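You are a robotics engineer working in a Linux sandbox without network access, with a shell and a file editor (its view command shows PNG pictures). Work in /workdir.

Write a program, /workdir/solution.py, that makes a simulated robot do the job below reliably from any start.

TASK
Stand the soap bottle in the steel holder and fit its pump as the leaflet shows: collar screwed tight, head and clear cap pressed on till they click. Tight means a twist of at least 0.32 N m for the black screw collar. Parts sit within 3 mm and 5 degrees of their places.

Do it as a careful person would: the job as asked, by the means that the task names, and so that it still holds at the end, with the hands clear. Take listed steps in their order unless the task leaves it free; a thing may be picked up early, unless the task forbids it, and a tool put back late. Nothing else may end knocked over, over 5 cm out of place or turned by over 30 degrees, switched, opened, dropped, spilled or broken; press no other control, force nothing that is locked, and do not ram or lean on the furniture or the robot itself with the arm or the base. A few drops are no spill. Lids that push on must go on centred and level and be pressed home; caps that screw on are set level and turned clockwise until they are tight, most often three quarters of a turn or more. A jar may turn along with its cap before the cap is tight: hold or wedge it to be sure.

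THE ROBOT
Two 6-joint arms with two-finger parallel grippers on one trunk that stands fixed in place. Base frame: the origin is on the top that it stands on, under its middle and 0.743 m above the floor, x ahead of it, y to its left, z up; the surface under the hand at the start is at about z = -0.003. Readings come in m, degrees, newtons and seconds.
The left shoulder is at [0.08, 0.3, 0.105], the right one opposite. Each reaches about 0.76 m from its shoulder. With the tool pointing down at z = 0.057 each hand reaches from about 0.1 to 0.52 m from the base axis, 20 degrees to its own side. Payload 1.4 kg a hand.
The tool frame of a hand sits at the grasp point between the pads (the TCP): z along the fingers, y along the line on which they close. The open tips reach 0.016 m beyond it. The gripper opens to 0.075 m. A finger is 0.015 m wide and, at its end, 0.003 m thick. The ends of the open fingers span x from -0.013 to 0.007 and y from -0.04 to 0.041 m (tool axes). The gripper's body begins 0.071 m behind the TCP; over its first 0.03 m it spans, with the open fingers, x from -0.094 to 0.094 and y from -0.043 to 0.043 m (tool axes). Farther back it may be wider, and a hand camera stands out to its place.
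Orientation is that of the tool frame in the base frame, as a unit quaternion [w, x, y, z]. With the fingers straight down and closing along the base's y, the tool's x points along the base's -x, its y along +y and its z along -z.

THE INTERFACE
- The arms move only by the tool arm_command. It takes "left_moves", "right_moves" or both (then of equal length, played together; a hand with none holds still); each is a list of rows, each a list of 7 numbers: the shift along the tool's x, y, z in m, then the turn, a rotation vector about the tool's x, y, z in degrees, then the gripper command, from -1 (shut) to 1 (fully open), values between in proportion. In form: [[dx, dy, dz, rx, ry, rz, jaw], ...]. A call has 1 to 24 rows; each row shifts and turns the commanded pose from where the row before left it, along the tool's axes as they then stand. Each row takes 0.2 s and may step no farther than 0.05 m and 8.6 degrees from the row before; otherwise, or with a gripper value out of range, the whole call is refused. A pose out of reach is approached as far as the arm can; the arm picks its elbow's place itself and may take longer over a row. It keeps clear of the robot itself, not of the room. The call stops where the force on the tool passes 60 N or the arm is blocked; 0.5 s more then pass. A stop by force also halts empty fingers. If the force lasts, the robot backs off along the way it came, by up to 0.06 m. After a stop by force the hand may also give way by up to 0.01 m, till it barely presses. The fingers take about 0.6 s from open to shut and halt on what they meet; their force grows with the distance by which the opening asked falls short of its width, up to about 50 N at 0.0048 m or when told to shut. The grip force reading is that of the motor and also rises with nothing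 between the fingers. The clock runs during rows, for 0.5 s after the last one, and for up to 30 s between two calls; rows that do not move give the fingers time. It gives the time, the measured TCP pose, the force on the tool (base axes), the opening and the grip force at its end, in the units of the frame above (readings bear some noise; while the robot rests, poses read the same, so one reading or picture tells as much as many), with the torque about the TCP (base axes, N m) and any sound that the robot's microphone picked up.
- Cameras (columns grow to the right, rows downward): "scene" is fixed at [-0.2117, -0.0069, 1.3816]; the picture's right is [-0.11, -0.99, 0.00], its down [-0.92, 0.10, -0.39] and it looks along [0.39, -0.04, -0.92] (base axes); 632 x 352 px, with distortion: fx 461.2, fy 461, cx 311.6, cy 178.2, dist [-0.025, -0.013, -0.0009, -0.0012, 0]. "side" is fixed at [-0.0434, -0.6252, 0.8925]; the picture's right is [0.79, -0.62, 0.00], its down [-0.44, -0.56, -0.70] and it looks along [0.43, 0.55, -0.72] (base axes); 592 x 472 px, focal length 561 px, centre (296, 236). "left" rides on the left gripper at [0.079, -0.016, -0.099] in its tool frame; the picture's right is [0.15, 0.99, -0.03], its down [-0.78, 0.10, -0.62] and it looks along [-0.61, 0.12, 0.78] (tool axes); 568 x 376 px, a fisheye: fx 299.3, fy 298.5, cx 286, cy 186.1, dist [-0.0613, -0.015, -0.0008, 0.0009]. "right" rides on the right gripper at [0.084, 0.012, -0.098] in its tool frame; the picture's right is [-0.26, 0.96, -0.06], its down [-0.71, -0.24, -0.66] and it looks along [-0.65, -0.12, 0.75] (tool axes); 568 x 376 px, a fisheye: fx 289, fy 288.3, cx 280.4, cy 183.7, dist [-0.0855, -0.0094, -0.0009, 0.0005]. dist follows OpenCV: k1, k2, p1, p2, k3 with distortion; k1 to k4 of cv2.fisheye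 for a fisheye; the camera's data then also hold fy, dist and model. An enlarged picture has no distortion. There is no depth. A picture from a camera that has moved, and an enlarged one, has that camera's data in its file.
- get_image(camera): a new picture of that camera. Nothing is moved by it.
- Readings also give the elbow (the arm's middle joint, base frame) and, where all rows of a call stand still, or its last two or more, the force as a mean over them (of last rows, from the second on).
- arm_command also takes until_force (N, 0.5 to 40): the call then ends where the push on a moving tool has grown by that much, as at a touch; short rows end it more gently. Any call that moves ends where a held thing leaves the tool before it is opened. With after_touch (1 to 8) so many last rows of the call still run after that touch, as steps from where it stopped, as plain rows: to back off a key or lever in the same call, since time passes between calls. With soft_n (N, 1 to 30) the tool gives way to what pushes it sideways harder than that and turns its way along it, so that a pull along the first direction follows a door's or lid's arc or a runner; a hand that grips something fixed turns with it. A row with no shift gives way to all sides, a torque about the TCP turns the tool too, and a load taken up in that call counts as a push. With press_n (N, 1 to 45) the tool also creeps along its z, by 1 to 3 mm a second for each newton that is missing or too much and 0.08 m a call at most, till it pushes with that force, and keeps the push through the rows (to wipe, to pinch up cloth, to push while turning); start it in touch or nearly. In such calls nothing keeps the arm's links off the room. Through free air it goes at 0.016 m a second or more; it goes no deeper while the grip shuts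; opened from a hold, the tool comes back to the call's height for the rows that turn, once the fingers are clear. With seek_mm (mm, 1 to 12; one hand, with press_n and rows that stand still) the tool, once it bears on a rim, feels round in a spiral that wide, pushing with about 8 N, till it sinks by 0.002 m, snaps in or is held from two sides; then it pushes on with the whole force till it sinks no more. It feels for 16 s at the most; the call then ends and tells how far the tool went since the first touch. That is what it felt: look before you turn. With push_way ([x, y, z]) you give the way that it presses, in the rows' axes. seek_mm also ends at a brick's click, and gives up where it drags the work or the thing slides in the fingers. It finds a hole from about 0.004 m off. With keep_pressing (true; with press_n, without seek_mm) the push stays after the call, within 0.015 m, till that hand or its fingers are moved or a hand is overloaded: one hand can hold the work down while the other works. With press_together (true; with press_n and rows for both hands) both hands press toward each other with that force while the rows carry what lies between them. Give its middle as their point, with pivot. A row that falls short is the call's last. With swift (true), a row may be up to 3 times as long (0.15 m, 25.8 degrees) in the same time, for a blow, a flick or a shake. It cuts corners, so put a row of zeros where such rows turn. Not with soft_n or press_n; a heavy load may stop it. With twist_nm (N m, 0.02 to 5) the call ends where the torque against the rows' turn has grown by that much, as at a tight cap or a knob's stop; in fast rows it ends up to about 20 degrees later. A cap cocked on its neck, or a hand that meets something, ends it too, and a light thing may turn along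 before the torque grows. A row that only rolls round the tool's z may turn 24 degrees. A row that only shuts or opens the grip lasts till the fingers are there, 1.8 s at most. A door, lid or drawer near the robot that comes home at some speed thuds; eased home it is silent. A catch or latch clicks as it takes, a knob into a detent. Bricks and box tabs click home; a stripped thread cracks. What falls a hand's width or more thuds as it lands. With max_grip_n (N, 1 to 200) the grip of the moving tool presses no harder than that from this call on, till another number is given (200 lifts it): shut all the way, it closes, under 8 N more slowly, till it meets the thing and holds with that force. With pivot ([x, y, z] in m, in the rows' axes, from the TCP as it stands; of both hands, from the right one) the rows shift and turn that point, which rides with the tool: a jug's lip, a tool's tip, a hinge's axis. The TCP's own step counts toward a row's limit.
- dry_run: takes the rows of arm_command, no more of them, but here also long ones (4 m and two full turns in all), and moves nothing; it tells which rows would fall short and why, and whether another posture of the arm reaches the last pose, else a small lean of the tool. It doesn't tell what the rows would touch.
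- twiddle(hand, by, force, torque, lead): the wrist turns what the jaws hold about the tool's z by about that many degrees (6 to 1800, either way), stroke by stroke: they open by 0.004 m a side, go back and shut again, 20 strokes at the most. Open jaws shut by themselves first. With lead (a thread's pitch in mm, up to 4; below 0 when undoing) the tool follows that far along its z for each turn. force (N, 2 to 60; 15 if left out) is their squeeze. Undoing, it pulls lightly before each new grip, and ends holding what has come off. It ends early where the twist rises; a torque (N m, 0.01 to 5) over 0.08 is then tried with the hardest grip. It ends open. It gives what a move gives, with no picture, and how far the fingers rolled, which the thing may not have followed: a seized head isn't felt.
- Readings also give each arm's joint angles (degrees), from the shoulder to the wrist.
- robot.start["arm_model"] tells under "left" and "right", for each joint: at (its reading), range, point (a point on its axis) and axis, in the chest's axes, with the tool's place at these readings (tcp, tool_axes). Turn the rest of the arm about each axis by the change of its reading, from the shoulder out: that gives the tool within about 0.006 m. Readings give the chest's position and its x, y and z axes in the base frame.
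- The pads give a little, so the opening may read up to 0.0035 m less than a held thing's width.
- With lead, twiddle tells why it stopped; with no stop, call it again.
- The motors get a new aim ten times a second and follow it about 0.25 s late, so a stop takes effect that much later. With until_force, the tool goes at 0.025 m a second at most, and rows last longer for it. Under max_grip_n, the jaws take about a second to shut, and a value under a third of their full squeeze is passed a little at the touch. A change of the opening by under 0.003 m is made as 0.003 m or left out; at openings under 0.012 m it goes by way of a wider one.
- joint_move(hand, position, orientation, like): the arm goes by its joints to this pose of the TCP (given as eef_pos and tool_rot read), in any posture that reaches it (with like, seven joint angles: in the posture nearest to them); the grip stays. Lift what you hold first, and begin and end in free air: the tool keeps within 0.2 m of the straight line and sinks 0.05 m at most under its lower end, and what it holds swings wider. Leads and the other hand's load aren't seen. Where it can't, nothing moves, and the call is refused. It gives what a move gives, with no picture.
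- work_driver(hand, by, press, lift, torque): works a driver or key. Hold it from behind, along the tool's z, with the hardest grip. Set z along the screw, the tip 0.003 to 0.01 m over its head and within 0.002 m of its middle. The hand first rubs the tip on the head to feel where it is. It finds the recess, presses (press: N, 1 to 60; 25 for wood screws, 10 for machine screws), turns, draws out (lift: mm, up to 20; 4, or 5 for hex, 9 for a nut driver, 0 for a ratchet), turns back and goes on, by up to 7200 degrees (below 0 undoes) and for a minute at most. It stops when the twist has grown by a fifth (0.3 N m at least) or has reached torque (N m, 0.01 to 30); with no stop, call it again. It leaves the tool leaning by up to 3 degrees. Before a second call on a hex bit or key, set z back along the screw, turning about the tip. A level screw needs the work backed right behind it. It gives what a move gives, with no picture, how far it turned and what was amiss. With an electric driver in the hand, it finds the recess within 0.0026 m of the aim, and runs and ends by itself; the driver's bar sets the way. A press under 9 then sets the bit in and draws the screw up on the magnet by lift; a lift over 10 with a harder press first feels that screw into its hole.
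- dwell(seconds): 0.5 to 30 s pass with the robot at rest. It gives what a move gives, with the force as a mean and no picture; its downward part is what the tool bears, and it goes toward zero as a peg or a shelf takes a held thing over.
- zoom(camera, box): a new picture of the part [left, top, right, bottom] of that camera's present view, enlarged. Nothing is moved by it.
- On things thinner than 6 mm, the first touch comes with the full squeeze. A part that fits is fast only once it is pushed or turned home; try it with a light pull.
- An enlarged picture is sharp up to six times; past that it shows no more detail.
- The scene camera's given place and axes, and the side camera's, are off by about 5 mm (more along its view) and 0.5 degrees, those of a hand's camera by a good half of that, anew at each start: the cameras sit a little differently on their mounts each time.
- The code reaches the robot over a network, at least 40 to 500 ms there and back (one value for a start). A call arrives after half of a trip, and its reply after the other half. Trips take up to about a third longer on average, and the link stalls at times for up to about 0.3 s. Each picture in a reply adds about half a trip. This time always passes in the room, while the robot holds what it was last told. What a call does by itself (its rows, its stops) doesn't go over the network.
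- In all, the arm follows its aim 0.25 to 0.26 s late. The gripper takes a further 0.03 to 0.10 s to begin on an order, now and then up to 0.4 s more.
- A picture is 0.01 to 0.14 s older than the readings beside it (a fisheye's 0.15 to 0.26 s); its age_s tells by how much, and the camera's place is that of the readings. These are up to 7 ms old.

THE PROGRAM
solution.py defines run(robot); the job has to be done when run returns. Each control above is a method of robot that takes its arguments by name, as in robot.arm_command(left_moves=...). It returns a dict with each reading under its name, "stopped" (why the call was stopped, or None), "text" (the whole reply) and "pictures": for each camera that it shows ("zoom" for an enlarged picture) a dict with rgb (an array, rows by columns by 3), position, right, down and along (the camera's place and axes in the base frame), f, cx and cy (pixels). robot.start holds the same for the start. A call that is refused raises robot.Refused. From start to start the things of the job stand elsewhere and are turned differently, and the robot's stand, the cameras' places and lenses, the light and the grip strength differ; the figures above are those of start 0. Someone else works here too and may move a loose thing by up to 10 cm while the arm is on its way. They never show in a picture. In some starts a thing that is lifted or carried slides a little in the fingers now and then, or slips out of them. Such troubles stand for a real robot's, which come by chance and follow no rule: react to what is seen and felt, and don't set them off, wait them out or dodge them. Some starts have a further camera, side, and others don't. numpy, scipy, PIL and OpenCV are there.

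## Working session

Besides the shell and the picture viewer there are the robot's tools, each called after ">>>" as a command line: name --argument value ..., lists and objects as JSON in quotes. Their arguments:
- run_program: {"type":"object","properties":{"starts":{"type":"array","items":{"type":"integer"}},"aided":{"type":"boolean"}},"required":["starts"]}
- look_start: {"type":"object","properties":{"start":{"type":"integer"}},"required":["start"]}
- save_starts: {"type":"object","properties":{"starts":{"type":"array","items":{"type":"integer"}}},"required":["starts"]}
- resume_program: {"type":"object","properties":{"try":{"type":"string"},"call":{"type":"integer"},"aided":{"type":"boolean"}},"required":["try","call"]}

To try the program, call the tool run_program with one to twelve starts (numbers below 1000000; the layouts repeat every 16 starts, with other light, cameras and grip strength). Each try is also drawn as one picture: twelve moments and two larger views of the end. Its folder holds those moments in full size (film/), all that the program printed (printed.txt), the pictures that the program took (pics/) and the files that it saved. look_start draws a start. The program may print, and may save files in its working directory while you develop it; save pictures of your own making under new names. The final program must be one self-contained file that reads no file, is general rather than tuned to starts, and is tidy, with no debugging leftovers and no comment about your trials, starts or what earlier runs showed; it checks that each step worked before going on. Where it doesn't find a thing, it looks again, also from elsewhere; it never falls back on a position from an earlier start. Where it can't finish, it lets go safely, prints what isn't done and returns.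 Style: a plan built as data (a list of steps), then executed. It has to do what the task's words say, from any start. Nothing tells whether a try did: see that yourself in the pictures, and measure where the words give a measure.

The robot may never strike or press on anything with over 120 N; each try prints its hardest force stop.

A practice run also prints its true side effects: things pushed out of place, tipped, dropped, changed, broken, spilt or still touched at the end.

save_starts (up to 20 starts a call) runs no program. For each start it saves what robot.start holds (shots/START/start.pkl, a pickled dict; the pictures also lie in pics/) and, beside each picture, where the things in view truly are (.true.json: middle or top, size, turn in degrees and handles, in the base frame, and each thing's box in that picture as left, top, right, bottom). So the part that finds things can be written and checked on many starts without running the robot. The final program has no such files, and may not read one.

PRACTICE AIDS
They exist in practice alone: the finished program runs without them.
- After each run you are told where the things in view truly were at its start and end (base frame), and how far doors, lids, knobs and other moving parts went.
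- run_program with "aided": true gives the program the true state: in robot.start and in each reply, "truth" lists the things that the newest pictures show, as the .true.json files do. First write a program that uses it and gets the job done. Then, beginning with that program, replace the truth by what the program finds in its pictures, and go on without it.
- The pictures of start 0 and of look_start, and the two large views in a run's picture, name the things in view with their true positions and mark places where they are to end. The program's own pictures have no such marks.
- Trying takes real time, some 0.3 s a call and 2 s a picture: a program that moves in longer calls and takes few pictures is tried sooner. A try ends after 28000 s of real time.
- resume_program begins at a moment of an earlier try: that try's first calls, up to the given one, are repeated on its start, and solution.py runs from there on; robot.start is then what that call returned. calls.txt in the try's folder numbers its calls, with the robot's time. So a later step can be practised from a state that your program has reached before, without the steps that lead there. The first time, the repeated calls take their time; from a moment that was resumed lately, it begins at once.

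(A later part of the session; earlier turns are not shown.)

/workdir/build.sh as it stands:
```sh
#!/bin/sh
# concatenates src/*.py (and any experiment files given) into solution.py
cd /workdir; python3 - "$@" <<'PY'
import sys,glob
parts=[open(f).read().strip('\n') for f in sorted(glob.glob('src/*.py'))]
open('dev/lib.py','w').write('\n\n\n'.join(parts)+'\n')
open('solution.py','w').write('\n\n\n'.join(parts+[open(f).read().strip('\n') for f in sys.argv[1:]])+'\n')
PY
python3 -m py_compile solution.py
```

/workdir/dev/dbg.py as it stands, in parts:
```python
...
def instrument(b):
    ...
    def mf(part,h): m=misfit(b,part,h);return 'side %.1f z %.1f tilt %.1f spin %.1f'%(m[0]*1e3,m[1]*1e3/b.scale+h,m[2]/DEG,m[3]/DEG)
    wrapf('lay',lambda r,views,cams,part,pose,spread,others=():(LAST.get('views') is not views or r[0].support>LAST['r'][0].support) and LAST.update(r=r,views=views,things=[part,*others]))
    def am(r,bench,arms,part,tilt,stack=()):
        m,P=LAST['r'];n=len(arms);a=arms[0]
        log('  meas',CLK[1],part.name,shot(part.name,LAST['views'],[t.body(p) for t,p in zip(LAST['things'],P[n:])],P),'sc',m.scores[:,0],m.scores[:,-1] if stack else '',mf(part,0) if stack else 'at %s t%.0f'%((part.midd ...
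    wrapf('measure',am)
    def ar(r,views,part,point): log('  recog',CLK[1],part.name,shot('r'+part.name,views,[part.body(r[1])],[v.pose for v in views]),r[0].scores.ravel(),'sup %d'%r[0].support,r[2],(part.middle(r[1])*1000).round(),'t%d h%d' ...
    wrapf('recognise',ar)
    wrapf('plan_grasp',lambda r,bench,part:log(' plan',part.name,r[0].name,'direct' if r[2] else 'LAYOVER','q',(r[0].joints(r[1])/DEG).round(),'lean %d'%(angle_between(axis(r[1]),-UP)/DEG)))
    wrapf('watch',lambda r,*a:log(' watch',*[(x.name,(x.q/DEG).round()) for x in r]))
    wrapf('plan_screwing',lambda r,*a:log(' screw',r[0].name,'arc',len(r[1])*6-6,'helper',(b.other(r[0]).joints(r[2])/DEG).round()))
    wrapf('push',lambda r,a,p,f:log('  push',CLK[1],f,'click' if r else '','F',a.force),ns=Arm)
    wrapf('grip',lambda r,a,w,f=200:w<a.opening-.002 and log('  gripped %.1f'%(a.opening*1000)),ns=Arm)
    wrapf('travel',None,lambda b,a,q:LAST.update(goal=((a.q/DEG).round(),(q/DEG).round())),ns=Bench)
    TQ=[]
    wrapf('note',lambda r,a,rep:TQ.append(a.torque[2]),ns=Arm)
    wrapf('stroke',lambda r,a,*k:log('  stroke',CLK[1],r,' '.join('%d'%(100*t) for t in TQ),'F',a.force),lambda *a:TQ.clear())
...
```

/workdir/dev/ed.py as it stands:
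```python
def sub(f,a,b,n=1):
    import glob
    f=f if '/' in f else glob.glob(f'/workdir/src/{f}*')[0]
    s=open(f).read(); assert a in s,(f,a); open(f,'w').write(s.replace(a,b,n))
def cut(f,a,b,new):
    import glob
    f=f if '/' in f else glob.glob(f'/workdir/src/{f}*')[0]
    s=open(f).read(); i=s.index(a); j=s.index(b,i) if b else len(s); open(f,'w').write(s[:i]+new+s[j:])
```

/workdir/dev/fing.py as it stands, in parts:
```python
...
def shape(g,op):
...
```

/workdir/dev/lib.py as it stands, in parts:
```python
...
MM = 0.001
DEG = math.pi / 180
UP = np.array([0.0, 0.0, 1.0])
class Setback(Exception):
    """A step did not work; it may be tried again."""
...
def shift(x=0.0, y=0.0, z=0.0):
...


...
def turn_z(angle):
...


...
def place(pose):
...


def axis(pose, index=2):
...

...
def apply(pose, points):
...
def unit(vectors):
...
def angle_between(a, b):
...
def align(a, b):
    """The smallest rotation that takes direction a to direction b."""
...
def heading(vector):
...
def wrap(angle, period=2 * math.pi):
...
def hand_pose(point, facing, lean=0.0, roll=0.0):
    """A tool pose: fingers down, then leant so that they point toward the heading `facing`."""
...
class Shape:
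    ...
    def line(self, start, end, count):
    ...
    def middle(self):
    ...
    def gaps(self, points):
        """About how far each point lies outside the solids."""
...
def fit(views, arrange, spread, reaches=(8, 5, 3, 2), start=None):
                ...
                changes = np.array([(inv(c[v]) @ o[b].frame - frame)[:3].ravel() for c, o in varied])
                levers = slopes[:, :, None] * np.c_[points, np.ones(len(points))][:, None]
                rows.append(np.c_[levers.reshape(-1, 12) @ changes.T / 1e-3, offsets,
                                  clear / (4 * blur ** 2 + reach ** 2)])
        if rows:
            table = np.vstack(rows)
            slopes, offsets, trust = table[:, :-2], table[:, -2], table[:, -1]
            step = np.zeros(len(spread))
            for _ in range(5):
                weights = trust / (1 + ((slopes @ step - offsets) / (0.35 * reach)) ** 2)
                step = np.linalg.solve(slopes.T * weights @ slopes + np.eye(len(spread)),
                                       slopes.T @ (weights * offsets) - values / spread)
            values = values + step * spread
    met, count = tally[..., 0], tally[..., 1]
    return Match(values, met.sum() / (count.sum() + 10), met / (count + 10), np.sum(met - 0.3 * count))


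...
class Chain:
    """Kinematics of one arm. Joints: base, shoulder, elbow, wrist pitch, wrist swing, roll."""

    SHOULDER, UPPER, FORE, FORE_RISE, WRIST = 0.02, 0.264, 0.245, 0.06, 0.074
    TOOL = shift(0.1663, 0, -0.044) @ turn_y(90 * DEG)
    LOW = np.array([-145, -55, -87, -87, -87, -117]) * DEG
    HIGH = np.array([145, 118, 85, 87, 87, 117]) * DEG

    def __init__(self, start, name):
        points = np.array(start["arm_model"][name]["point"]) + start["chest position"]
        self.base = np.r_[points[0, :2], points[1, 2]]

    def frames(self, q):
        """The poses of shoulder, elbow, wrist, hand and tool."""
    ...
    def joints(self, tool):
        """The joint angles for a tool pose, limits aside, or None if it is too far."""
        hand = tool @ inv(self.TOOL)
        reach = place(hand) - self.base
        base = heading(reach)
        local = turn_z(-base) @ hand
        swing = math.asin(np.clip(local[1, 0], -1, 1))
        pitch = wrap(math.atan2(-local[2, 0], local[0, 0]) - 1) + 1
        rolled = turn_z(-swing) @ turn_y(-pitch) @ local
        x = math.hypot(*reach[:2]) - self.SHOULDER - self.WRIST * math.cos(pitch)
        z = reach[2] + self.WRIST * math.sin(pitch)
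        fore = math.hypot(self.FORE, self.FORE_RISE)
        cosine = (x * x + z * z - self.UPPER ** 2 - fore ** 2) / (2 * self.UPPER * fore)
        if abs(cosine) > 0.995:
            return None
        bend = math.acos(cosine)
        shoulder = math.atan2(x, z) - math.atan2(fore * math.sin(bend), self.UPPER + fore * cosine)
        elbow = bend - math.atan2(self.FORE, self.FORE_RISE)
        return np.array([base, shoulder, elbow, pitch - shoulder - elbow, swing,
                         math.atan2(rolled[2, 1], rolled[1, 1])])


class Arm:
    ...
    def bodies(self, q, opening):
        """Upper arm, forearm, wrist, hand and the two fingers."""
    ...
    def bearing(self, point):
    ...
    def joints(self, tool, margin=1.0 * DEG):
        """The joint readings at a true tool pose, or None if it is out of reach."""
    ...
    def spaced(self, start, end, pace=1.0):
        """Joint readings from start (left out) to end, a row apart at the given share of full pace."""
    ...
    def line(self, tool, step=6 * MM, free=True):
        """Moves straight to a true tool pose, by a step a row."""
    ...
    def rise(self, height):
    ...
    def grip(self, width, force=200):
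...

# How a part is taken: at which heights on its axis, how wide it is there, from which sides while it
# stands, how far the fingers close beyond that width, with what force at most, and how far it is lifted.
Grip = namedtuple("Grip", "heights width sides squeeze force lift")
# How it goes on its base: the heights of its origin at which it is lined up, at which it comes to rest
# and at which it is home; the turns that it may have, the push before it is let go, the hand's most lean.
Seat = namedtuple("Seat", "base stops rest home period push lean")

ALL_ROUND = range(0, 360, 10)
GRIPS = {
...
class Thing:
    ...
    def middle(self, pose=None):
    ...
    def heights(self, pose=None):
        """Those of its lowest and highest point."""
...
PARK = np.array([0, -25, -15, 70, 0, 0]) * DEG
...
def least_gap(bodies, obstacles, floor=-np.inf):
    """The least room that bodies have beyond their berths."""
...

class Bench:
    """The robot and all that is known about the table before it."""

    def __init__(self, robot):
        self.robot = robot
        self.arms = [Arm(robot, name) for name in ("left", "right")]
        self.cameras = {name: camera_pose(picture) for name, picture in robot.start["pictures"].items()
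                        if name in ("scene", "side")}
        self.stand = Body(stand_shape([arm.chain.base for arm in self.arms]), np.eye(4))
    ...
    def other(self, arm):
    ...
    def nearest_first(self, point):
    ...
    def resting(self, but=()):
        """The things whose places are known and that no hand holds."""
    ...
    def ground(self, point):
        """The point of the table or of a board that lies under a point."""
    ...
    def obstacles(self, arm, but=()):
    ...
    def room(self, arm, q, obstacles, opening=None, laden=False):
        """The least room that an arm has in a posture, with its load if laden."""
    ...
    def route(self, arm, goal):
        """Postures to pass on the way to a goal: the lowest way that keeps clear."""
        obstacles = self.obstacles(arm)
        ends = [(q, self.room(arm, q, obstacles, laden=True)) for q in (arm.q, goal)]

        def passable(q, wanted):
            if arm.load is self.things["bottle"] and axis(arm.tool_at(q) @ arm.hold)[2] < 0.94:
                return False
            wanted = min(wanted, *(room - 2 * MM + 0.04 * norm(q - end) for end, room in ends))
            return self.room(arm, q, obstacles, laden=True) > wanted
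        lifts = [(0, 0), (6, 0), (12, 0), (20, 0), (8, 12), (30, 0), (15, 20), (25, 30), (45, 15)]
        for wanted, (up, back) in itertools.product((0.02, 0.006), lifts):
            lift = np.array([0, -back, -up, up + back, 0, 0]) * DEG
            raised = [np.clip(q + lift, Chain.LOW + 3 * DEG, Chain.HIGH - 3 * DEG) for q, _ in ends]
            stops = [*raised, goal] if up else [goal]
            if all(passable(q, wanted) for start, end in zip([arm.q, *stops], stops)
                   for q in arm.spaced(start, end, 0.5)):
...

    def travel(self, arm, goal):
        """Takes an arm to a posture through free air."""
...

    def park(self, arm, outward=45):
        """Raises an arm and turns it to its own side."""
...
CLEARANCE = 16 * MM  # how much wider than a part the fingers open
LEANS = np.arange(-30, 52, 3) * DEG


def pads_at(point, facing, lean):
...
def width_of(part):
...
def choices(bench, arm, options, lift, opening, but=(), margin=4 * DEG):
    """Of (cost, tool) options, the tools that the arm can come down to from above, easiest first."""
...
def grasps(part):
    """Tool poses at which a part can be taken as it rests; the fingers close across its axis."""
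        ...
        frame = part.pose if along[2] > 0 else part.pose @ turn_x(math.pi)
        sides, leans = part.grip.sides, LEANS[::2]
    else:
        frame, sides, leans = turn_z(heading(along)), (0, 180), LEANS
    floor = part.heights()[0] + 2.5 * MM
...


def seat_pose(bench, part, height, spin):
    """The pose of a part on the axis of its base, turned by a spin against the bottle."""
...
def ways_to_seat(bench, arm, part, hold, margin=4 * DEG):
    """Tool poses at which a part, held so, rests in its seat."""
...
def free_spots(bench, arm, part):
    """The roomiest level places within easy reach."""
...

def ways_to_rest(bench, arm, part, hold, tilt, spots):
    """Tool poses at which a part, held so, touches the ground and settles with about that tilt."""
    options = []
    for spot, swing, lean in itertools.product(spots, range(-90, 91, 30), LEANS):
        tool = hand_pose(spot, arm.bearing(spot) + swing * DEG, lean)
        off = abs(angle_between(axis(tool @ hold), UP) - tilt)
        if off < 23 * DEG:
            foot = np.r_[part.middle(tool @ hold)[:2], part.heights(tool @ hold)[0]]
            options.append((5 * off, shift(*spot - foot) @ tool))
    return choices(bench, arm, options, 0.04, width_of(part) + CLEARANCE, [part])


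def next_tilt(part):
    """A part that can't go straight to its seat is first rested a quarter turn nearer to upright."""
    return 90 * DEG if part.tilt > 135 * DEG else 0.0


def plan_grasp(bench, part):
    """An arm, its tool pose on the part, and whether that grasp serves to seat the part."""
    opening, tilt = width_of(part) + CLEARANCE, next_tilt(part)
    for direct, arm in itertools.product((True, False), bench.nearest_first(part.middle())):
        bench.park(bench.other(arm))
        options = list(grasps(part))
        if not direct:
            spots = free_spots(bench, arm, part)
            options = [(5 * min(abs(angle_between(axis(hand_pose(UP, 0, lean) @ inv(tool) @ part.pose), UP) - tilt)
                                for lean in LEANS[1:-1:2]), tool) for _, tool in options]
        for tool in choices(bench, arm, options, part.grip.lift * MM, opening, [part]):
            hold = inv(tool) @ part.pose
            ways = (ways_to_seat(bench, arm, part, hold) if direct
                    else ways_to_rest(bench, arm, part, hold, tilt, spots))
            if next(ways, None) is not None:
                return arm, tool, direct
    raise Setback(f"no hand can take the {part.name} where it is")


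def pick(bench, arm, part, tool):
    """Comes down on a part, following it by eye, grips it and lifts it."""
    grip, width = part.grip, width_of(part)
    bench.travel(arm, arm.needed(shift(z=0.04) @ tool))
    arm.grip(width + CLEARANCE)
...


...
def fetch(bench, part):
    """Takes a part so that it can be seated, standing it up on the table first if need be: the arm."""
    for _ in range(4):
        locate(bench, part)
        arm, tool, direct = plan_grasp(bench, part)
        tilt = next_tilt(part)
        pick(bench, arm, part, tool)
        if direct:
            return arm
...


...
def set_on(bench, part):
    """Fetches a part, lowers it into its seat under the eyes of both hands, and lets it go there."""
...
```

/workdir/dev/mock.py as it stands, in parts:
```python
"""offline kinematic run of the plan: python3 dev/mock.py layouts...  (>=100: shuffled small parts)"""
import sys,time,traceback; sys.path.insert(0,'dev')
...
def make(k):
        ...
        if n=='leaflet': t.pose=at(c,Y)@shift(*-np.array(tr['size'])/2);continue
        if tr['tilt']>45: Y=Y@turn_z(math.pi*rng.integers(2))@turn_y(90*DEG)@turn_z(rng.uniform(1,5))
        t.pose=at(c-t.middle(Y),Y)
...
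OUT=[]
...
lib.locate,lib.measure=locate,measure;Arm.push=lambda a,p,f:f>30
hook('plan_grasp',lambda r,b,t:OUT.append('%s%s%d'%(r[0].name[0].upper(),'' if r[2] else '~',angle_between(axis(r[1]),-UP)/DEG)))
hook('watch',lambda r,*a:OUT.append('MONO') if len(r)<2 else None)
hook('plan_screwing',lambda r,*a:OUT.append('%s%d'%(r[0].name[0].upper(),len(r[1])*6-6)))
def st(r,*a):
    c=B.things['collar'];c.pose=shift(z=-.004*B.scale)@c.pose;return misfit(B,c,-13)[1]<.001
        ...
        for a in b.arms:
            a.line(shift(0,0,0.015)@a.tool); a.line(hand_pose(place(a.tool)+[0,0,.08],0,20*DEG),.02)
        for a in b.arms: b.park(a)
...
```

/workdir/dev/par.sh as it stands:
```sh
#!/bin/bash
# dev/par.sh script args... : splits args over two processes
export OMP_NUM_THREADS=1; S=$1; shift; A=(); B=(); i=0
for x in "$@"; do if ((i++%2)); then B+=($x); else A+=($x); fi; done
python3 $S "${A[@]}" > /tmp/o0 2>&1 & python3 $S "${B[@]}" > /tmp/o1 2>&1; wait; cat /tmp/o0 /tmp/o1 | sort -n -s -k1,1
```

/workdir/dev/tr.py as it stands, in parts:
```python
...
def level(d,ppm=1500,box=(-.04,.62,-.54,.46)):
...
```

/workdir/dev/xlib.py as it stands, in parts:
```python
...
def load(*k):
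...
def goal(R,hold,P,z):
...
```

```bash
cd /workdir && cat > /tmp/e.py <<'E'
import sys; sys.path.insert(0,'dev')
from ed import *
sub('55','LOW = np.array([-145, -55, -87,','LOW = np.array([-145, -55, -68,')
sub('55','if abs(cosine) > 0.995:','if abs(cosine) > 1:')
sub('dev/mock.py',"a.line(shift(0,0,0.015)@a.tool); a.line(hand_pose(place(a.tool)+[0,0,.08],0,20*DEG),.02)","a.rise(.03);a.rise(.06)")
sub('dev/x15.py',"a.line(shift(0,0,0.015)@a.tool); a.line(hand_pose(place(a.tool)+[0,0,.08],0,20*DEG),.02)","a.rise(.03);a.rise(.06)")
E
python3 /tmp/e.py && ./build.sh dev/dbg.py dev/x15.py && time dev/par.sh dev/mock.py $(seq 0 15); cat dev/truth.txt | head -40
```

```text
0 |bot L11 |pum L29 |col R18 |sc R180 |hea R18 |pr |cap FAIL no hand can take the cap where it is ['set_on', 'fetch', 'h', 'plan_grasp'] rows 1221 7s
1 |bot L18 |pum L36 |col R18 |sc R180 |hea R18 |pr |cap R15 |pr rows 1462 8s
2 |bot L12 |pum L29 |col R17 |sc R144 FAIL there is no clear way for the left arm ['screw_tight', 'travel'] rows 666 5s
3 |bot L11 |pum L29 |col R18 FAIL there is no clear way for the left arm ['set_on', 'withdraw', 'park', 'travel'] rows 597 5s
4 |bot L11 |pum L29 |col R11 |sc R180 |hea R11 |pr |cap R15 |pr rows 1484 9s
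5 |bot L11 |pum L29 |col R11 MONO |sc R180 |hea R11 |pr |cap FAIL no hand can take the cap where it is ['set_on', 'fetch', 'h', 'plan_grasp'] rows 1206 7s
6 |bot L18 |pum L36 |col R18 |sc R180 FAIL there is no clear way for the left arm ['screw_tight', 'travel'] rows 687 5s
7 |bot L29 |pum L42 |col R12 |sc R126 FAIL there is no clear way for the left arm ['screw_tight', 'travel'] rows 635 4s
8 |bot L11 MONO |pum L24 |col R11 |sc R180 |hea FAIL no hand can take the head where it is ['set_on', 'fetch', 'h', 'plan_grasp'] rows 893 7s
9 |bot L18 |pum L36 |col (narrow) R17 |sc R180 |hea R17 |pr |cap R15 |pr rows 1526 8s
10 |bot L12 |pum L24 |col R11 |sc R180 FAIL there is no clear way for the left arm ['screw_tight', 'travel'] rows 727 6s
11 |bot L18 |pum L36 |col R17 |sc R180 FAIL there is no clear way for the left arm ['screw_tight', 'travel'] rows 666 4s
12 |bot L11 |pum L24 |col R24 |sc L180 |hea R24 |pr |cap FAIL no hand can take the cap where it is ['set_on', 'fetch', 'h', 'plan_grasp'] rows 1209 8s
13 |bot L17 FAIL there is no clear way for the left arm ['set_on', 'travel'] rows 147 1s
14 |bot (narrow) L24 |pum R42 |col R18 |sc R156 |hea R18 |pr |cap FAIL no hand can take the cap where it is ['set_on', 'fetch', 'h', 'plan_grasp'] rows 1288 10s
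15 |bot L11 |pum L36 MONO |col R11 |sc R180 |hea R11 |pr |cap R15 |pr rows 1509 9s
start 0 ['scene', 'right', 'left', 'side'] [-0.2117 -0.0069  1.3816] (352, 632, 3) (376, 568, 3) [0.3986, 0.2996, 0.1172] [0.3979, -0.295, 0.1202]
    black screw collar [0.41, -0.272, 0.018] [0.039, 0.039, 0.027] 59.0 0 [0.005, 0.031] {}
    bottle board [0.326, 0.21, 0.053] [0.148, 0.178, 0.112] -85.0 0 [-0.003, 0.109] {}
    cap board [0.349, -0.264, 0.001] [0.143, 0.172, 0.008] -57.0 0 [-0.003, 0.005] {}
    clear cap [0.459, -0.188, 0.016] [0.039, 0.039, 0.051] 15.0 90 [-0.011, 0.043] {}
    foaming pump [0.367, 0.249, 0.079] [0.03, 0.03, 0.141] -65.0 0 [0.009, 0.15] {}
    hand soap bottle [0.352, 0.167, 0.059] [0.045, 0.045, 0.109] 123.0 0 [0.005, 0.113] {}
    pump leaflet [0.588, -0.317, 0.132] [0.428, 0.196, 0.27] -84.0 0 [-0.003, 0.267] {}
    steel holder [0.275, -0.044, 0.013] [0.109, 0.109, 0.033] 173.0 0 [-0.003, 0.03] {}
    white pump head [0.319, -0.281, 0.016] [0.021, 0.025, 0.022] -8.0 0 [0.005, 0.026] {}
start 1 ['scene', 'right', 'left', 'side'] [0.1805 0.0277 1.1535] (352, 632, 3) (376, 568, 3) [0.3947, 0.2949, 0.1175] [0.3969, -0.2946, 0.1223]
    black screw collar [0.387, -0.196, 0.02] [0.037, 0.037, 0.026] 173.0 0 [0.007, 0.033] {}
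    bottle board [0.37, 0.152, 0.054] [0.144, 0.173, 0.109] -92.0 0 [-0.001, 0.108] {}
    cap board [0.339, -0.243, 0.003] [0.148, 0.178, 0.008] -95.0 0 [-0.001, 0.007] {}
    clear cap [0.258, -0.29, 0.026] [0.037, 0.037, 0.05] 170.0 90 [0.007, 0.045] {}
    foaming pump [0.414, 0.184, 0.08] [0.029, 0.029, 0.137] 6.0 0 [0.011, 0.148] {}
    hand soap bottle [0.396, 0.092, 0.06] [0.044, 0.044, 0.106] -167.0 0 [0.007, 0.113] {}
    pump leaflet [0.55, -0.424, 0.126] [0.401, 0.184, 0.253] -87.0 0 [-0.001, 0.253] {}
    steel holder [0.336, -0.064, 0.015] [0.106, 0.106, 0.032] -175.0 0 [-0.001, 0.031] {}
    white pump head [0.217, -0.164, 0.01] [0.02, 0.025, 0.021] -117.0 0 [-0.001, 0.02] {}
start 2 ['scene', 'right', 'left', 'side'] [-0.1976 -0.1151  1.3696] (352, 632, 3) (376, 568, 3) [0.3957, 0.2949, 0.1155] [0.3981, -0.2939, 0.1204]
    black screw collar [0.237, -0.155, 0.007] [0.036, 0.036, 0.025] -178.0 14 [-0.011, 0.026] {}
    bottle board [0.369, 0.145, 0.044] [0.14, 0.167, 0.105] -100.0 0 [-0.009, 0.096] {}
    cap board [0.293, -0.261, -0.005] [0.15, 0.176, 0.007] -121.0 0 [-0.009, -0.002] {}
    clear cap [0.185, -0.198, 0.009] [0.036, 0.036, 0.048] 76.0 90 [-0.011, 0.029] {}
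    foaming pump [0.416, 0.17, 0.069] [0.028, 0.028, 0.133] -89.0 0 [0.002, 0.135] {}
    hand soap bottle [0.336, 0.203, 0.05] [0.043, 0.043, 0.102] 54.0 0 [-0.002, 0.101] {}
    pump leaflet [0.563, -0.413, 0.114] [0.389, 0.178, 0.246] -98.0 0 [-0.009, 0.237] {}
    steel holder [0.351, -0.006, 0.006] [0.102, 0.102, 0.031] -74.0 0 [-0.009, 0.022] {}
    white pump head [0.324, -0.214, 0.009] [0.02, 0.024, 0.02] 141.0 0 [-0.002, 0.019] {}
start 3 ['scene', 'right', 'left', 'side'] [-0.1633  0.1737  1.3125] (352, 632, 3) (376, 568, 3) [0.3983, 0.2946, 0.1186] [0.3992, -0.2943, 0.1208]
    black screw collar [0.324, -0.324, 0.014] [0.037, 0.037, 0.026] -112.0 0 [0.001, 0.027] {}
    bottle board [0.336, 0.181, 0.048] [0.143, 0.172, 0.108] -89.0 0 [-0.006, 0.102] {}
    cap board [0.31, -0.314, -0.002] [0.139, 0.17, 0.008] -89.0 0 [-0.006, 0.001] {}
    clear cap [0.188, -0.305, 0.012] [0.037, 0.037, 0.05] 0.0 90 [-0.006, 0.031] {}
    foaming pump [0.379, 0.215, 0.074] [0.029, 0.029, 0.137] -2.0 0 [0.005, 0.142] {}
    hand soap bottle [0.398, 0.126, 0.054] [0.044, 0.044, 0.105] -74.0 0 [0.001, 0.107] {}
    pump leaflet [0.533, -0.291, 0.135] [0.447, 0.205, 0.282] -95.0 0 [-0.006, 0.276] {}
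    steel holder [0.347, -0.025, 0.01] [0.105, 0.105, 0.032] -172.0 0 [-0.006, 0.025] {}
    white pump head [0.385, -0.228, 0.004] [0.02, 0.025, 0.021] 2.0 90 [-0.008, 0.016] {}
real	1m0.465s
user	1m50.377s
sys	0m0.212s
```

```bash
cd /workdir && cat > /tmp/e.py <<'E'
import sys; sys.path.insert(0,'dev')
from ed import *
cut('70','''        lifts = [(0, 0), (6, 0)''','''    def travel(''','''
        def clear(stops, wanted=0.008):
            return all(passable(q, wanted) for start, end in zip(stops, stops[1:])
                       for q in arm.spaced(start, end, 0.5)[::-1])
        lifts = [(0, 0), (6, 0), (12, 0), (20, 0), (8, 12), (30, 0), (15, 20), (25, 30), (45, 15)]
        for wanted, (up, back) in itertools.product((0.02, 0.008), lifts):
            lift = np.array([0, -back, -up, up + back, 0, 0]) * DEG
            stops = [*(within_limits(q + lift) for q, _ in ends if up), goal]
            if clear([arm.q, *stops], wanted):
                return stops
        return detour(clear, arm.q, goal)

''')
sub('70','''class Bench:''','''def within_limits(q):
    return np.clip(q, Chain.LOW + 3 * DEG, Chain.HIGH - 3 * DEG)


def detour(clear, start, goal):
    """Grows ways at random from two postures, mostly upward, till they meet: the stops to the goal."""
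    dice = np.random.default_rng(0)
    outs, backs = [[start]], [[goal]]
    for ways, others in ((outs, backs), (backs, outs)) * 100:
        way = ways[dice.integers(len(ways))]
        q = within_limits(way[-1] + dice.uniform(0, 0.5) * (PARK - way[-1] + dice.normal(0, 0.6, 6)))
        if clear([way[-1], q]):
            ways.append([*way, q])
            others.sort(key=lambda other: -norm(other[-1] - q))
            if clear([q, others[-1][-1]]):
                return outs[-1][1:] + backs[-1][::-1]
    return None


class Bench:''')
E
python3 /tmp/e.py && ./build.sh dev/dbg.py dev/x15.py && time dev/par.sh dev/mock.py 2 3 6 7 10 11 13
```

```text
2 |bot L12 |pum L29 |col R17 |sc R144 |hea R18 |pr |cap FAIL no hand can take the cap where it is ['set_on', 'fetch', 'h', 'plan_grasp'] rows 1279 12s
3 |bot L11 |pum L29 |col R18 |sc R180 |hea FAIL no hand can take the head where it is ['set_on', 'fetch', 'h', 'plan_grasp'] rows 1032 9s
6 |bot L18 |pum L36 |col R18 |sc R180 |hea R18 |pr |cap R15 |pr rows 1542 10s
7 |bot L29 |pum L42 |col R12 |sc R126 |hea R18 |pr |cap FAIL no hand can take the cap where it is ['set_on', 'fetch', 'h', 'plan_grasp'] rows 1188 10s
10 |bot L12 |pum L24 |col R11 |sc R180 |hea R12 |pr |cap R15 |pr rows 1574 10s
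11 |bot L18 |pum L36 |col R17 |sc R180 |hea R18 |pr |cap FAIL no hand can take the cap where it is ['set_on', 'fetch', 'h', 'plan_grasp'] rows 1229 7s
13 |bot L17 |pum L24 |col R36 |sc L180 |hea R18 |pr |cap R15 |pr rows 1547 10s
real	0m44.850s
user	1m12.031s
sys	0m0.120s
```

```bash
cd /workdir && cat > dev/g.py <<'E'
import sys; sys.path.insert(0,'dev')
from mock import *
for arg in sys.argv[1:]:
    k,n=arg.split(':');k=int(k);b=make(k)
    for a in b.arms: a.q=PARK+[math.copysign(45*DEG,a.chain.base[1]),0,0,0,0,0]
    for m in ('bottle','pump','collar','head','cap'):
        if m==n: break
        t=b.things[m];t.pose=seat_pose(b,t,t.seat.home,0);b.stack.append(t)
    t=b.things[n];op=width_of(t)+CLEARANCE
    for a in b.arms:
        T=list(choices(b,a,list(grasps(t)),t.grip.lift*MM,op,[t]))
        if not T and a.name=='left': continue
        d=t.middle()-a.chain.base
        def sl(tool): return round(math.asin(np.clip(-axis(tool,0)[2],-1,1))/DEG)
        fw=sorted(sl(x) for x in T if axis(x,0)@axis(t.pose)<0);bw=sorted(sl(x) for x in T if axis(x,0)@axis(t.pose)>0)
        print(k,n,a.name,'r %.2f'%norm(d[:2]),'dir %d'%(wrap(heading(axis(t.pose))-heading(d))/DEG),'fwd',fw[:1],fw[-1:],'back',bw[:1],bw[-1:],'spots',len(free_spots(b,a,t)))
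E
python3 dev/g.py {0..15}:cap 3:head 8:head
```

```text
0 cap right r 0.41 dir 0 fwd [21] [48] back [] [] spots 5
1 cap right r 0.20 dir -12 fwd [-21] [18] back [] [] spots 5
2 cap left r 0.51 dir -28 fwd [21] [48] back [] [] spots 5
2 cap right r 0.16 dir -143 fwd [] [] back [-30] [-9] spots 5
3 cap right r 0.13 dir 2 fwd [-30] [-12] back [] [] spots 5
4 cap right r 0.28 dir -93 fwd [-30] [42] back [-30] [42] spots 5
5 cap left r 0.58 dir 46 fwd [45] [51] back [] [] spots 5
5 cap right r 0.27 dir -34 fwd [3] [51] back [] [] spots 5
6 cap right r 0.25 dir -91 fwd [-30] [39] back [-30] [39] spots 5
7 cap right r 0.19 dir 161 fwd [] [] back [-21] [12] spots 5
8 cap left r 0.56 dir 132 fwd [] [] back [36] [42] spots 5
8 cap right r 0.21 dir 42 fwd [-15] [51] back [-30] [-24] spots 5
9 cap right r 0.27 dir -65 fwd [-30] [51] back [-30] [6] spots 5
10 cap left r 0.58 dir 1 fwd [36] [51] back [] [] spots 5
10 cap right r 0.17 dir -85 fwd [-30] [39] back [-30] [27] spots 5
11 cap right r 0.31 dir 24 fwd [-9] [51] back [] [] spots 5
12 cap left r 0.56 dir 37 fwd [33] [48] back [] [] spots 5
12 cap right r 0.35 dir -40 fwd [15] [48] back [] [] spots 5
13 cap right r 0.34 dir 162 fwd [] [] back [-12] [48] spots 5
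14 cap right r 0.42 dir 109 fwd [3] [9] back [-3] [0] spots 5
15 cap right r 0.23 dir -53 fwd [-30] [51] back [-30] [-9] spots 5
3 head right r 0.33 dir -10 fwd [] [] back [] [] spots 5
8 head right r 0.11 dir -115 fwd [] [] back [-9] [-9] spots 5
```

```bash
cd /workdir && cat > /tmp/e.py <<'E'
import sys; sys.path.insert(0,'dev')
from ed import *
cut('85','def ways_to_rest(','def pick(','''def ways_to_rest(bench, arm, part, hold, tilt, spots):
    """Tool poses at which a part, held so, touches the ground and settles with about that tilt.

    One that is left lying is laid across the arm's reach, where the hand can lean the most.
    """
    options = []
    for lean in LEANS:
        off = abs(angle_between(axis(hand_pose(UP, 0, lean) @ hold), UP) - tilt)
        for spot, swing in itertools.product(spots if off < SETTLES else (), range(-105, 106, 15)):
            tool = hand_pose(spot, arm.bearing(spot) + swing * DEG, lean)
            foot = np.r_[part.middle(tool @ hold)[:2], part.heights(tool @ hold)[0]]
            lengthwise = abs(axis(tool @ hold) @ unit(spot - arm.chain.base))
            options.append((5 * off + 4 * math.sin(tilt) * lengthwise, shift(*spot - foot) @ tool))
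    return choices(bench, arm, options, 0.04, width_of(part) + CLEARANCE, [part])


def plan_grasp(bench, part):
    """An arm, its tool pose on the part, and None if that grasp serves to seat the part.

    Else the tilt with which to rest it first: a quarter turn nearer to upright, or as it is.
    """
    opening, quarters = width_of(part) + CLEARANCE, round(part.tilt / (90 * DEG))
    tilts = [None, *(90 * DEG * np.arange(max(quarters - 1, 0), quarters + 1))]
    for tilt, arm in itertools.product(tilts, bench.nearest_first(part.middle())):
        options = [(cost, tool) for cost, tool in grasps(part) if arm.joints(tool) is not None]
        spots = free_spots(bench, arm, part)
        if options:
            bench.park(bench.other(arm))
        if tilt is not None:
            options = [(5 * min(abs(angle_between(axis(hand_pose(UP, 0, lean) @ inv(tool) @ part.pose), UP) - tilt)
                                for lean in LEANS[1:-1:2]), tool) for _, tool in options]
        for tool in choices(bench, arm, options, part.grip.lift * MM, opening, [part]):
            hold = inv(tool) @ part.pose
            ways = (ways_to_seat(bench, arm, part, hold) if tilt is None
                    else ways_to_rest(bench, arm, part, hold, tilt, spots))
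            if next(ways, None) is not None:
                return arm, tool, tilt
    raise Setback(f"no hand can take the {part.name} where it is")


''')
sub('85','''        arm, tool, direct = plan_grasp(bench, part)
        tilt = next_tilt(part)
        pick(bench, arm, part, tool)
        if direct:''','''        arm, tool, tilt = plan_grasp(bench, part)
        pick(bench, arm, part, tool)
        if tilt is None:''')
sub('85','for _ in range(4):\n        locate','for _ in range(5):\n        locate')
sub('85','LEANS = np.arange(-30, 52, 3) * DEG\n','LEANS = np.arange(-30, 52, 3) * DEG\nSETTLES = 23 * DEG  # a part that is let go no farther than this from a rest falls into it\n')
sub('dev/mock.py',"'' if r[2] else '~'","'' if r[2] is None else '~%d:'%(r[2]/DEG)")
sub('dev/dbg.py',"'direct' if r[2] else 'LAYOVER'","'direct' if r[2] is None else 'LAYOVER %d'%(r[2]/DEG)")
sub('dev/mock.py',"def st(r,*a):","""def pd(b,arm,*a):
    t=arm.load;PD(b,arm,*a);m=t.middle();z=axis(t.pose);q=round(t.tilt/(90*DEG))
    P=align(z,UP if q==0 else -UP if q==2 else z*[1,1,0])@t.pose;P=shift(*m-t.middle(P))@P;t.pose=shift(z=b.ground(m)[2]-t.heights(P)[0])@P
    OUT.append('(%d)'%(angle_between(z,axis(t.pose))/DEG))
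PD=lib.put_down;lib.put_down=pd
def st(r,*a):""")
sub('dev/mock.py',"if tr['tilt']>45: Y=Y@turn_z(math.pi*rng.integers(2))","if tr['tilt']>45: Y=Y@turn_z(math.pi*(rng.integers(2)+.5*(n=='head')))")
E
python3 /tmp/e.py && ./build.sh dev/dbg.py dev/x15.py && time dev/par.sh dev/mock.py 0 2 3 5 7 8 11 12 14
```

```text
0 |bot L11 |pum L29 FAIL there is no clear way for the right arm ['set_on', 'withdraw', 'park', 'travel'] rows 414 5s
2 |bot L12 |pum L29 |col R17 |sc R144 |hea R18 |pr |cap R~90:15 (0) R15 |pr rows 1691 12s
3 |bot L11 |pum L29 |col R18 |sc R180 |hea R~0:29 (8) R17 |pr |cap R17 |pr rows 1693 11s
5 |bot L11 |pum L29 |col R11 |sc R180 |hea R11 |pr |cap R~90:9 (0) R15 |pr rows 1744 13s
7 |bot L29 |pum L42 |col R12 |sc R126 |hea R18 |pr |cap R~90:15 (0) R15 |pr rows 1538 10s
8 |bot L11 MONO |pum L24 |col R11 |sc R180 |hea FAIL no hand can take the head where it is ['set_on', 'fetch', 'h', 'plan_grasp'] rows 887 5s
11 |bot L18 |pum L36 |col R17 |sc R180 |hea R18 |pr |cap R~90:8 (0) R15 |pr rows 1634 8s
12 |bot L11 |pum L24 |col R24 |sc L180 |hea R24 |pr |cap R~90:20 (0) R15 |pr rows 1645 10s
14 |bot (narrow) L24 |pum R42 |col R18 |sc R156 |hea R18 |pr |cap R~90:2 (0) R15 |pr rows 1745 11s
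real	0m47.602s
user	1m30.027s
sys	0m0.103s
```

```bash
cd /workdir && grep -A9 "^start 8 " dev/truth.txt | cut -c1-110; grep -A9 "^start 14 " dev/truth.txt | cut -c1-110; ls shots | head -50 | tr '\n' ' '; ls data; python3 - <<'E'
import sys; sys.path.insert(0,'dev')
from tr import *
ims=[]
for k in range(16):
    v=level(pickle.load(open(f'data/survey{k}.pkl','rb')),ppm=480,box=(-.05,.70,-.56,.48));ims.append(v.rgb)
im=np.vstack([np.hstack(ims[i*4:i*4+4]) for i in range(4)]);cv2.imwrite('v/a.png',im[...,::-1]);print(im.shape)
E
```

```text
start 8 ['scene', 'right', 'left', 'side'] [-0.1892 -0.0025  1.3981] (352, 632, 3) (376, 568, 3) [0.3917, 0.29
    black screw collar [0.311, -0.26, 0.011] [0.037, 0.037, 0.026] 169.0 0 [-0.001, 0.024] {}
    bottle board [0.281, 0.166, 0.044] [0.142, 0.17, 0.107] -60.0 0 [-0.009, 0.098] {}
    cap board [0.261, -0.212, -0.005] [0.142, 0.171, 0.008] -86.0 0 [-0.009, -0.001] {}
    clear cap [0.259, -0.226, 0.017] [0.037, 0.037, 0.049] 63.0 90 [-0.001, 0.036] {}
    foaming pump [0.301, 0.216, 0.07] [0.028, 0.028, 0.135] 29.0 0 [0.002, 0.137] {}
    hand soap bottle [0.246, 0.171, 0.05] [0.043, 0.043, 0.104] -15.0 0 [-0.002, 0.102] {}
    pump leaflet [0.501, -0.293, 0.116] [0.396, 0.182, 0.25] -87.0 0 [-0.009, 0.241] {}
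    steel holder [0.264, -0.043, 0.007] [0.104, 0.104, 0.031] 123.0 0 [-0.009, 0.022] {}
    white pump head [0.151, -0.245, 0.002] [0.02, 0.024, 0.021] -84.0 71 [-0.013, 0.016] {}
start 14 ['scene', 'right', 'left', 'side'] [-0.0329 -0.0922  1.0167] (352, 632, 3) (376, 568, 3) [0.3876, 0.2
    black screw collar [0.404, -0.162, 0.02] [0.036, 0.036, 0.025] -104.0 0 [0.007, 0.033] {}
    bottle board [0.148, 0.14, 0.052] [0.14, 0.168, 0.105] -51.0 0 [0.0, 0.105] {}
    cap board [0.405, -0.202, 0.003] [0.149, 0.171, 0.008] -47.0 0 [0.0, 0.007] {}
    clear cap [0.447, -0.132, 0.026] [0.036, 0.036, 0.048] 133.0 90 [0.007, 0.044] {}
    foaming pump [0.16, 0.192, 0.077] [0.028, 0.028, 0.133] -112.0 0 [0.011, 0.144] {}
    hand soap bottle [0.023, 0.114, 0.054] [0.043, 0.043, 0.102] 11.0 12 [0.0, 0.109] {}
    pump leaflet [0.687, -0.121, 0.138] [0.439, 0.201, 0.278] -52.0 0 [0.0, 0.277] {}
    steel holder [0.346, -0.034, 0.015] [0.102, 0.102, 0.031] 23.0 0 [0.0, 0.03] {}
    white pump head [0.432, -0.218, 0.018] [0.02, 0.024, 0.02] 2.0 0 [0.007, 0.028] {}
0 1 10 11 12 13 14 15 16 17 18 19 2 3 4 5 6 7 8 9 survey0.pkl
survey1.pkl
survey10.pkl
survey11.pkl
survey12.pkl
survey13.pkl
survey14.pkl
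survey15.pkl
survey2.pkl
survey3.pkl
survey4.pkl
survey5.pkl
survey6.pkl
survey7.pkl
survey8.pkl
survey9.pkl
(1440, 1996, 3)
```

View /workdir/v/a.png

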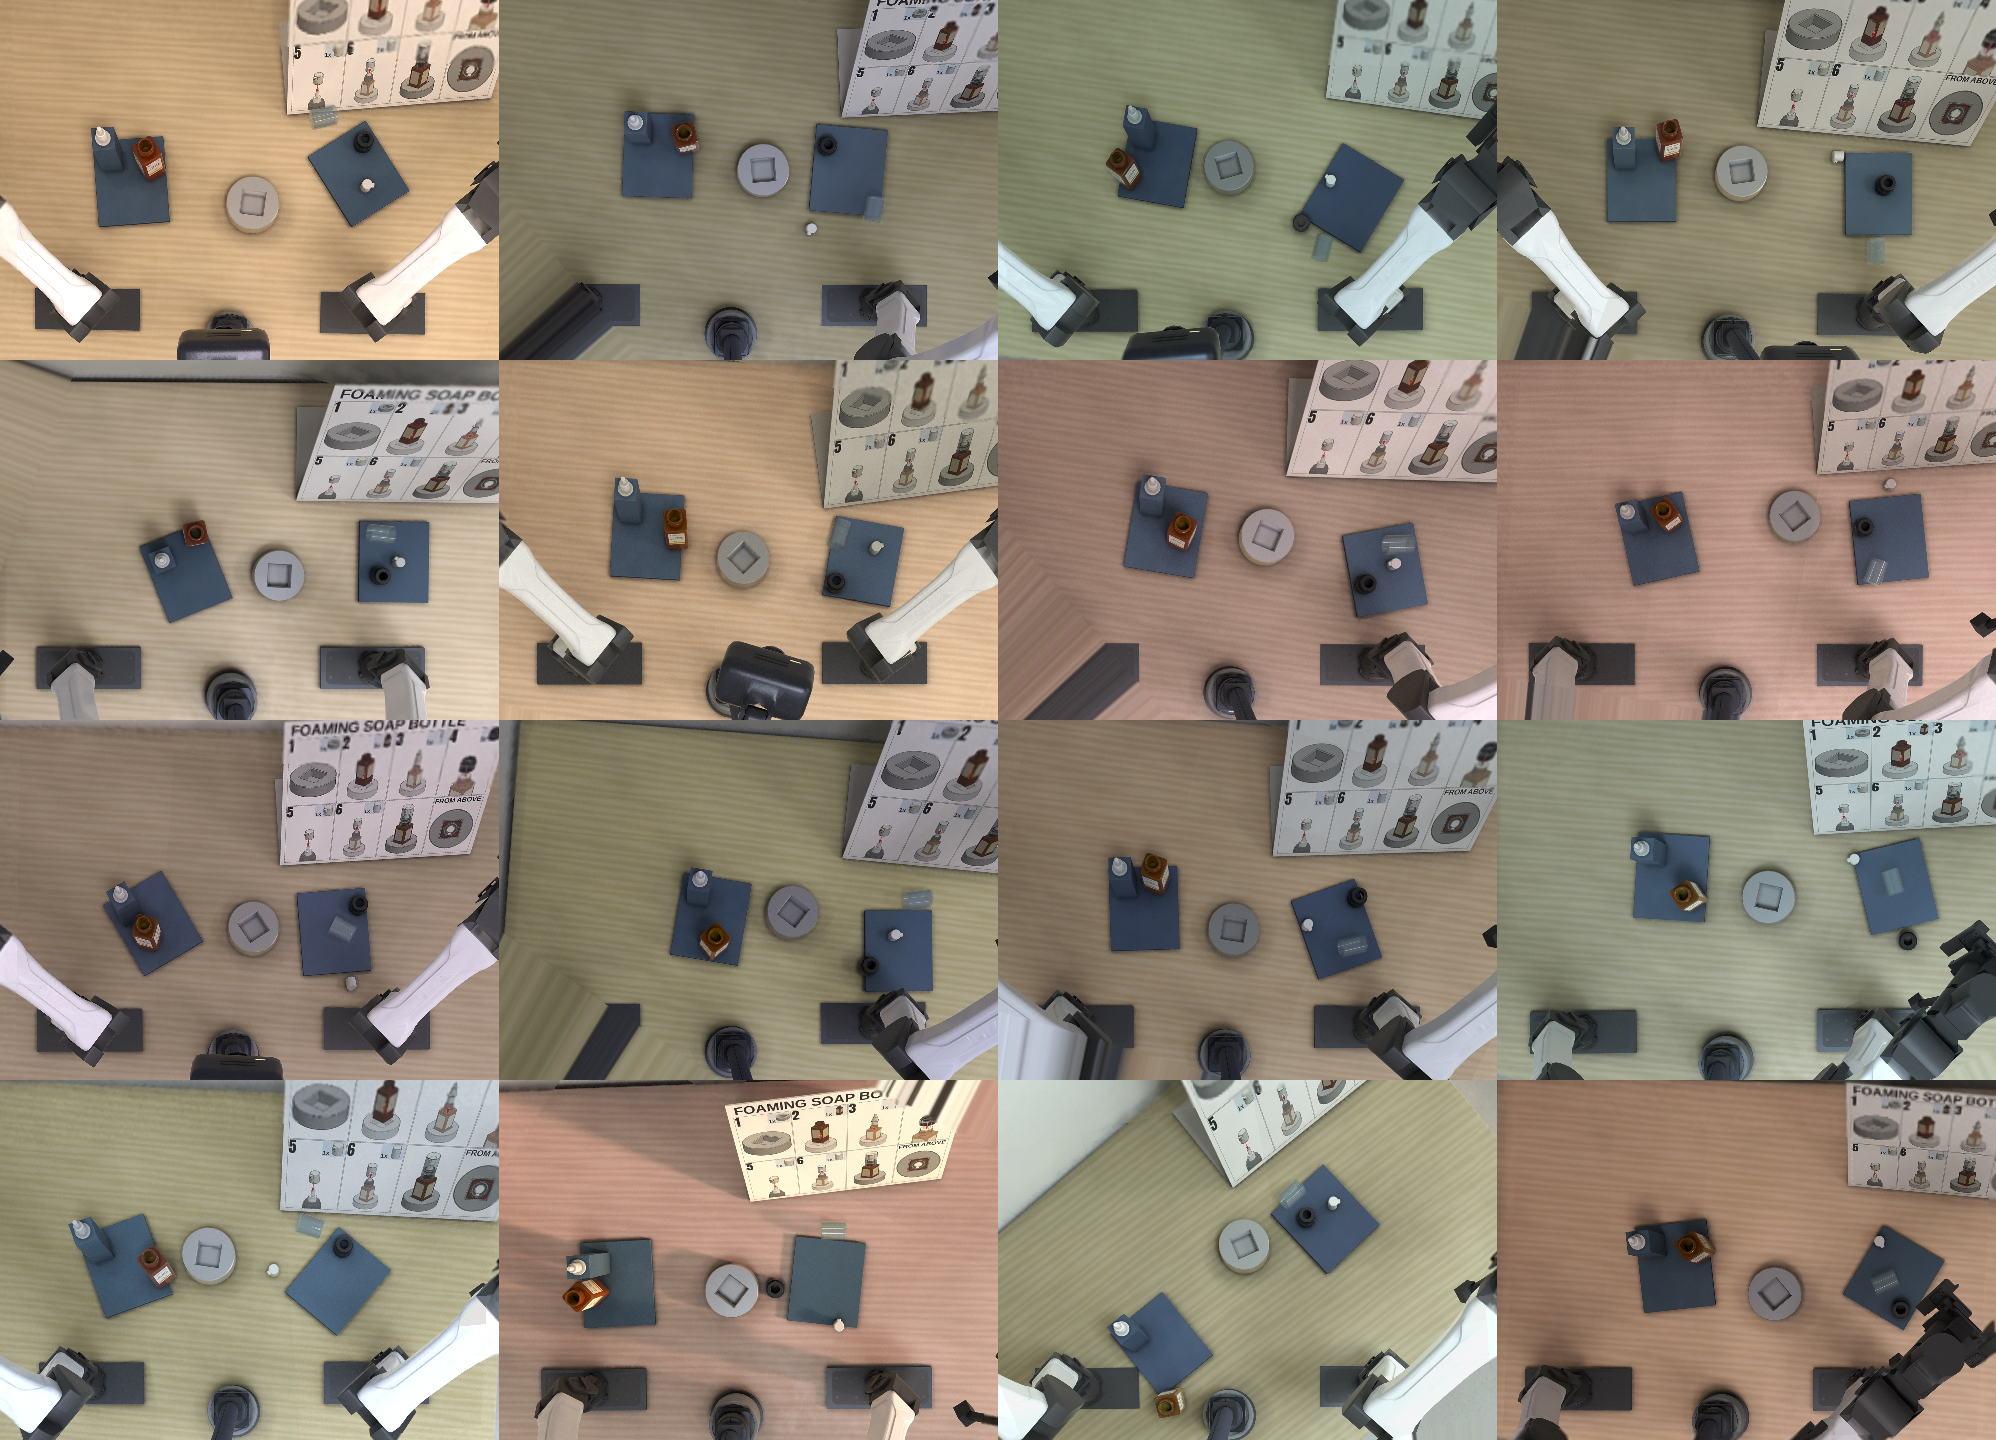

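```bash
cd /workdir && cat > /tmp/g2.py <<'E'
import sys; sys.path.insert(0,'dev')
from mock import *
b=make(8)
for a in b.arms: a.q=PARK+[math.copysign(45*DEG,a.chain.base[1]),0,0,0,0,0]
for m in ('bottle','pump','collar'):
    t=b.things[m];t.pose=seat_pose(b,t,t.seat.home,0);b.stack.append(t)
t=b.things['head'];op=width_of(t)+CLEARANCE;a=b.arms[1];print(axis(t.pose)*100)
names=[x.name for x in b.resting([t])]+['stand'];O=b.obstacles(a,[t])
for i,(c,tool) in enumerate(grasps(t)):
    q=a.chain.joints(tool)-a.offset
    if i%2 or i>14: continue
    B=a.bodies(q,op);cam=apply(tool@a.mount,[[0,0,-.02]])
    print(i,q/DEG,'room %.0f'%(1000*b.room(a,q,O,op)),[(n,j,round(1000*least_gap([x],[o]))) for n,o in zip(names,O) for j,x in enumerate(B) if j and least_gap([x],[o])<.002],'up %.0f'%(1000*least_gap(B[3:],[B[0]])),'cam %.0f'%(1000*min(l.shape.gaps(apply(inv(l.frame),cam))[0]-.03 for l in B[:2])),'floor %.0f'%(1000*least_gap(B[1:],[],b.table)))
E
python3 /tmp/g2.py
```

```text
[99. 10.  0.]
0 [19. 11. 42. 63.  5. 10.] room -13 [('board', 4, 1), ('board', 5, 1), ('cap', 3, -13), ('cap', 4, -11), ('cap', 5, -2)] up 5 cam -4 floor 3
2 [19.  4. 45. 60.  4. 11.] room -11 [('cap', 3, -3), ('cap', 4, -11), ('cap', 5, -1)] up 4 cam -11 floor 3
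4 [20. -2. 48. 58.  3. 12.] room -9 [('cap', 4, -6), ('cap', 5, 2)] up -4 cam -9 floor 3
6 [21. -9. 52. 55.  2. 14.] room -21 [] up -10 cam -21 floor 3
8 [ 23. -16.  55.  53.   1.  16.] room -22 [] up -9 cam -22 floor 3
10 [ 25. -24.  58.  52.  -1.  18.] room -19 [] up -16 cam -19 floor 3
12 [ 27. -32.  61.  51.  -3.  20.] room -19 [] up -19 cam -16 floor 3
14 [ 30. -40.  64.  51.  -6.  23.] room -19 [] up -19 cam -13 floor 3
```

```bash
cd /workdir && cat > /tmp/e.py <<'E'
import sys; sys.path.insert(0,'dev')
from ed import *
cut('60','# How a part is taken','# How it goes','''# How a part is taken: at which heights on its axis, how wide it is there, from which sides while it
# stands and while it lies, how far the fingers close beyond that width, with what force at most, and
# how far it is lifted.
Grip = namedtuple("Grip", "heights width standing lying squeeze force lift")
''')
cut('60','ALL_ROUND =','SEATS =','''ALL_ROUND, SQUARE, ENDS = range(0, 360, 10), range(0, 360, 90), (0, 180)
GRIPS = {
    "bottle": Grip((60, 72), 44.2, SQUARE, ENDS, 30, 35, 45),
    "pump": Grip((15,), 17.3, ALL_ROUND, ENDS, 17, 35, 112),
    "collar": Grip((12.5,), 37.4, ALL_ROUND, ENDS, 30, 200, 55),
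    "head": Grip((12.5,), 20.1, (*range(-20, 21, 10), *range(160, 201, 10)), SQUARE, 20, 200, 40),
    "cap": Grip((34,), 37.5, ALL_ROUND, ENDS, 2.8, 200, 55),
}
''')
sub('85','part.grip.sides, LEANS[::2]','part.grip.standing, LEANS[::2]')
sub('85','(0, 180), LEANS','part.grip.lying, LEANS')
E
python3 /tmp/e.py && ./build.sh dev/dbg.py dev/x15.py && python3 dev/mock.py 8; cat > /tmp/g3.py <<'E'
import sys; sys.path.insert(0,'dev')
import mock
from mock import *
b=mock.B=make(0)
for a in b.arms: a.rise(.03);a.rise(.06)
for a in b.arms: b.park(a)
try:
  for n in ('bottle','pump'): b.robot.floor=width_of(b.things[n])-.001;set_on(b,b.things[n])
except Setback:
    for a in b.arms: print(a.name,a.q/DEG,place(a.tool)*1000,1000*b.room(a,a.q,b.obstacles(a)),1000*b.room(a,PARK+[math.copysign(45*DEG,a.chain.base[1]),0,0,0,0,0],b.obstacles(a)))
E
python3 /tmp/g3.py
```

```text
8 |bot L11 MONO |pum L24 |col R11 |sc R180 |hea R~90:8 (0) R~0:29 (12) R11 |pr |cap R15 |pr rows 1710 11s
left [-58.  12.  -9.  57.   1.  -1.] [273. -41. 179.] 11.625532841799027 30.0
right [ 91. -29.  44.  48. -55.  58.] [167. -74. 144.] 24.581830720799573 30.0
```

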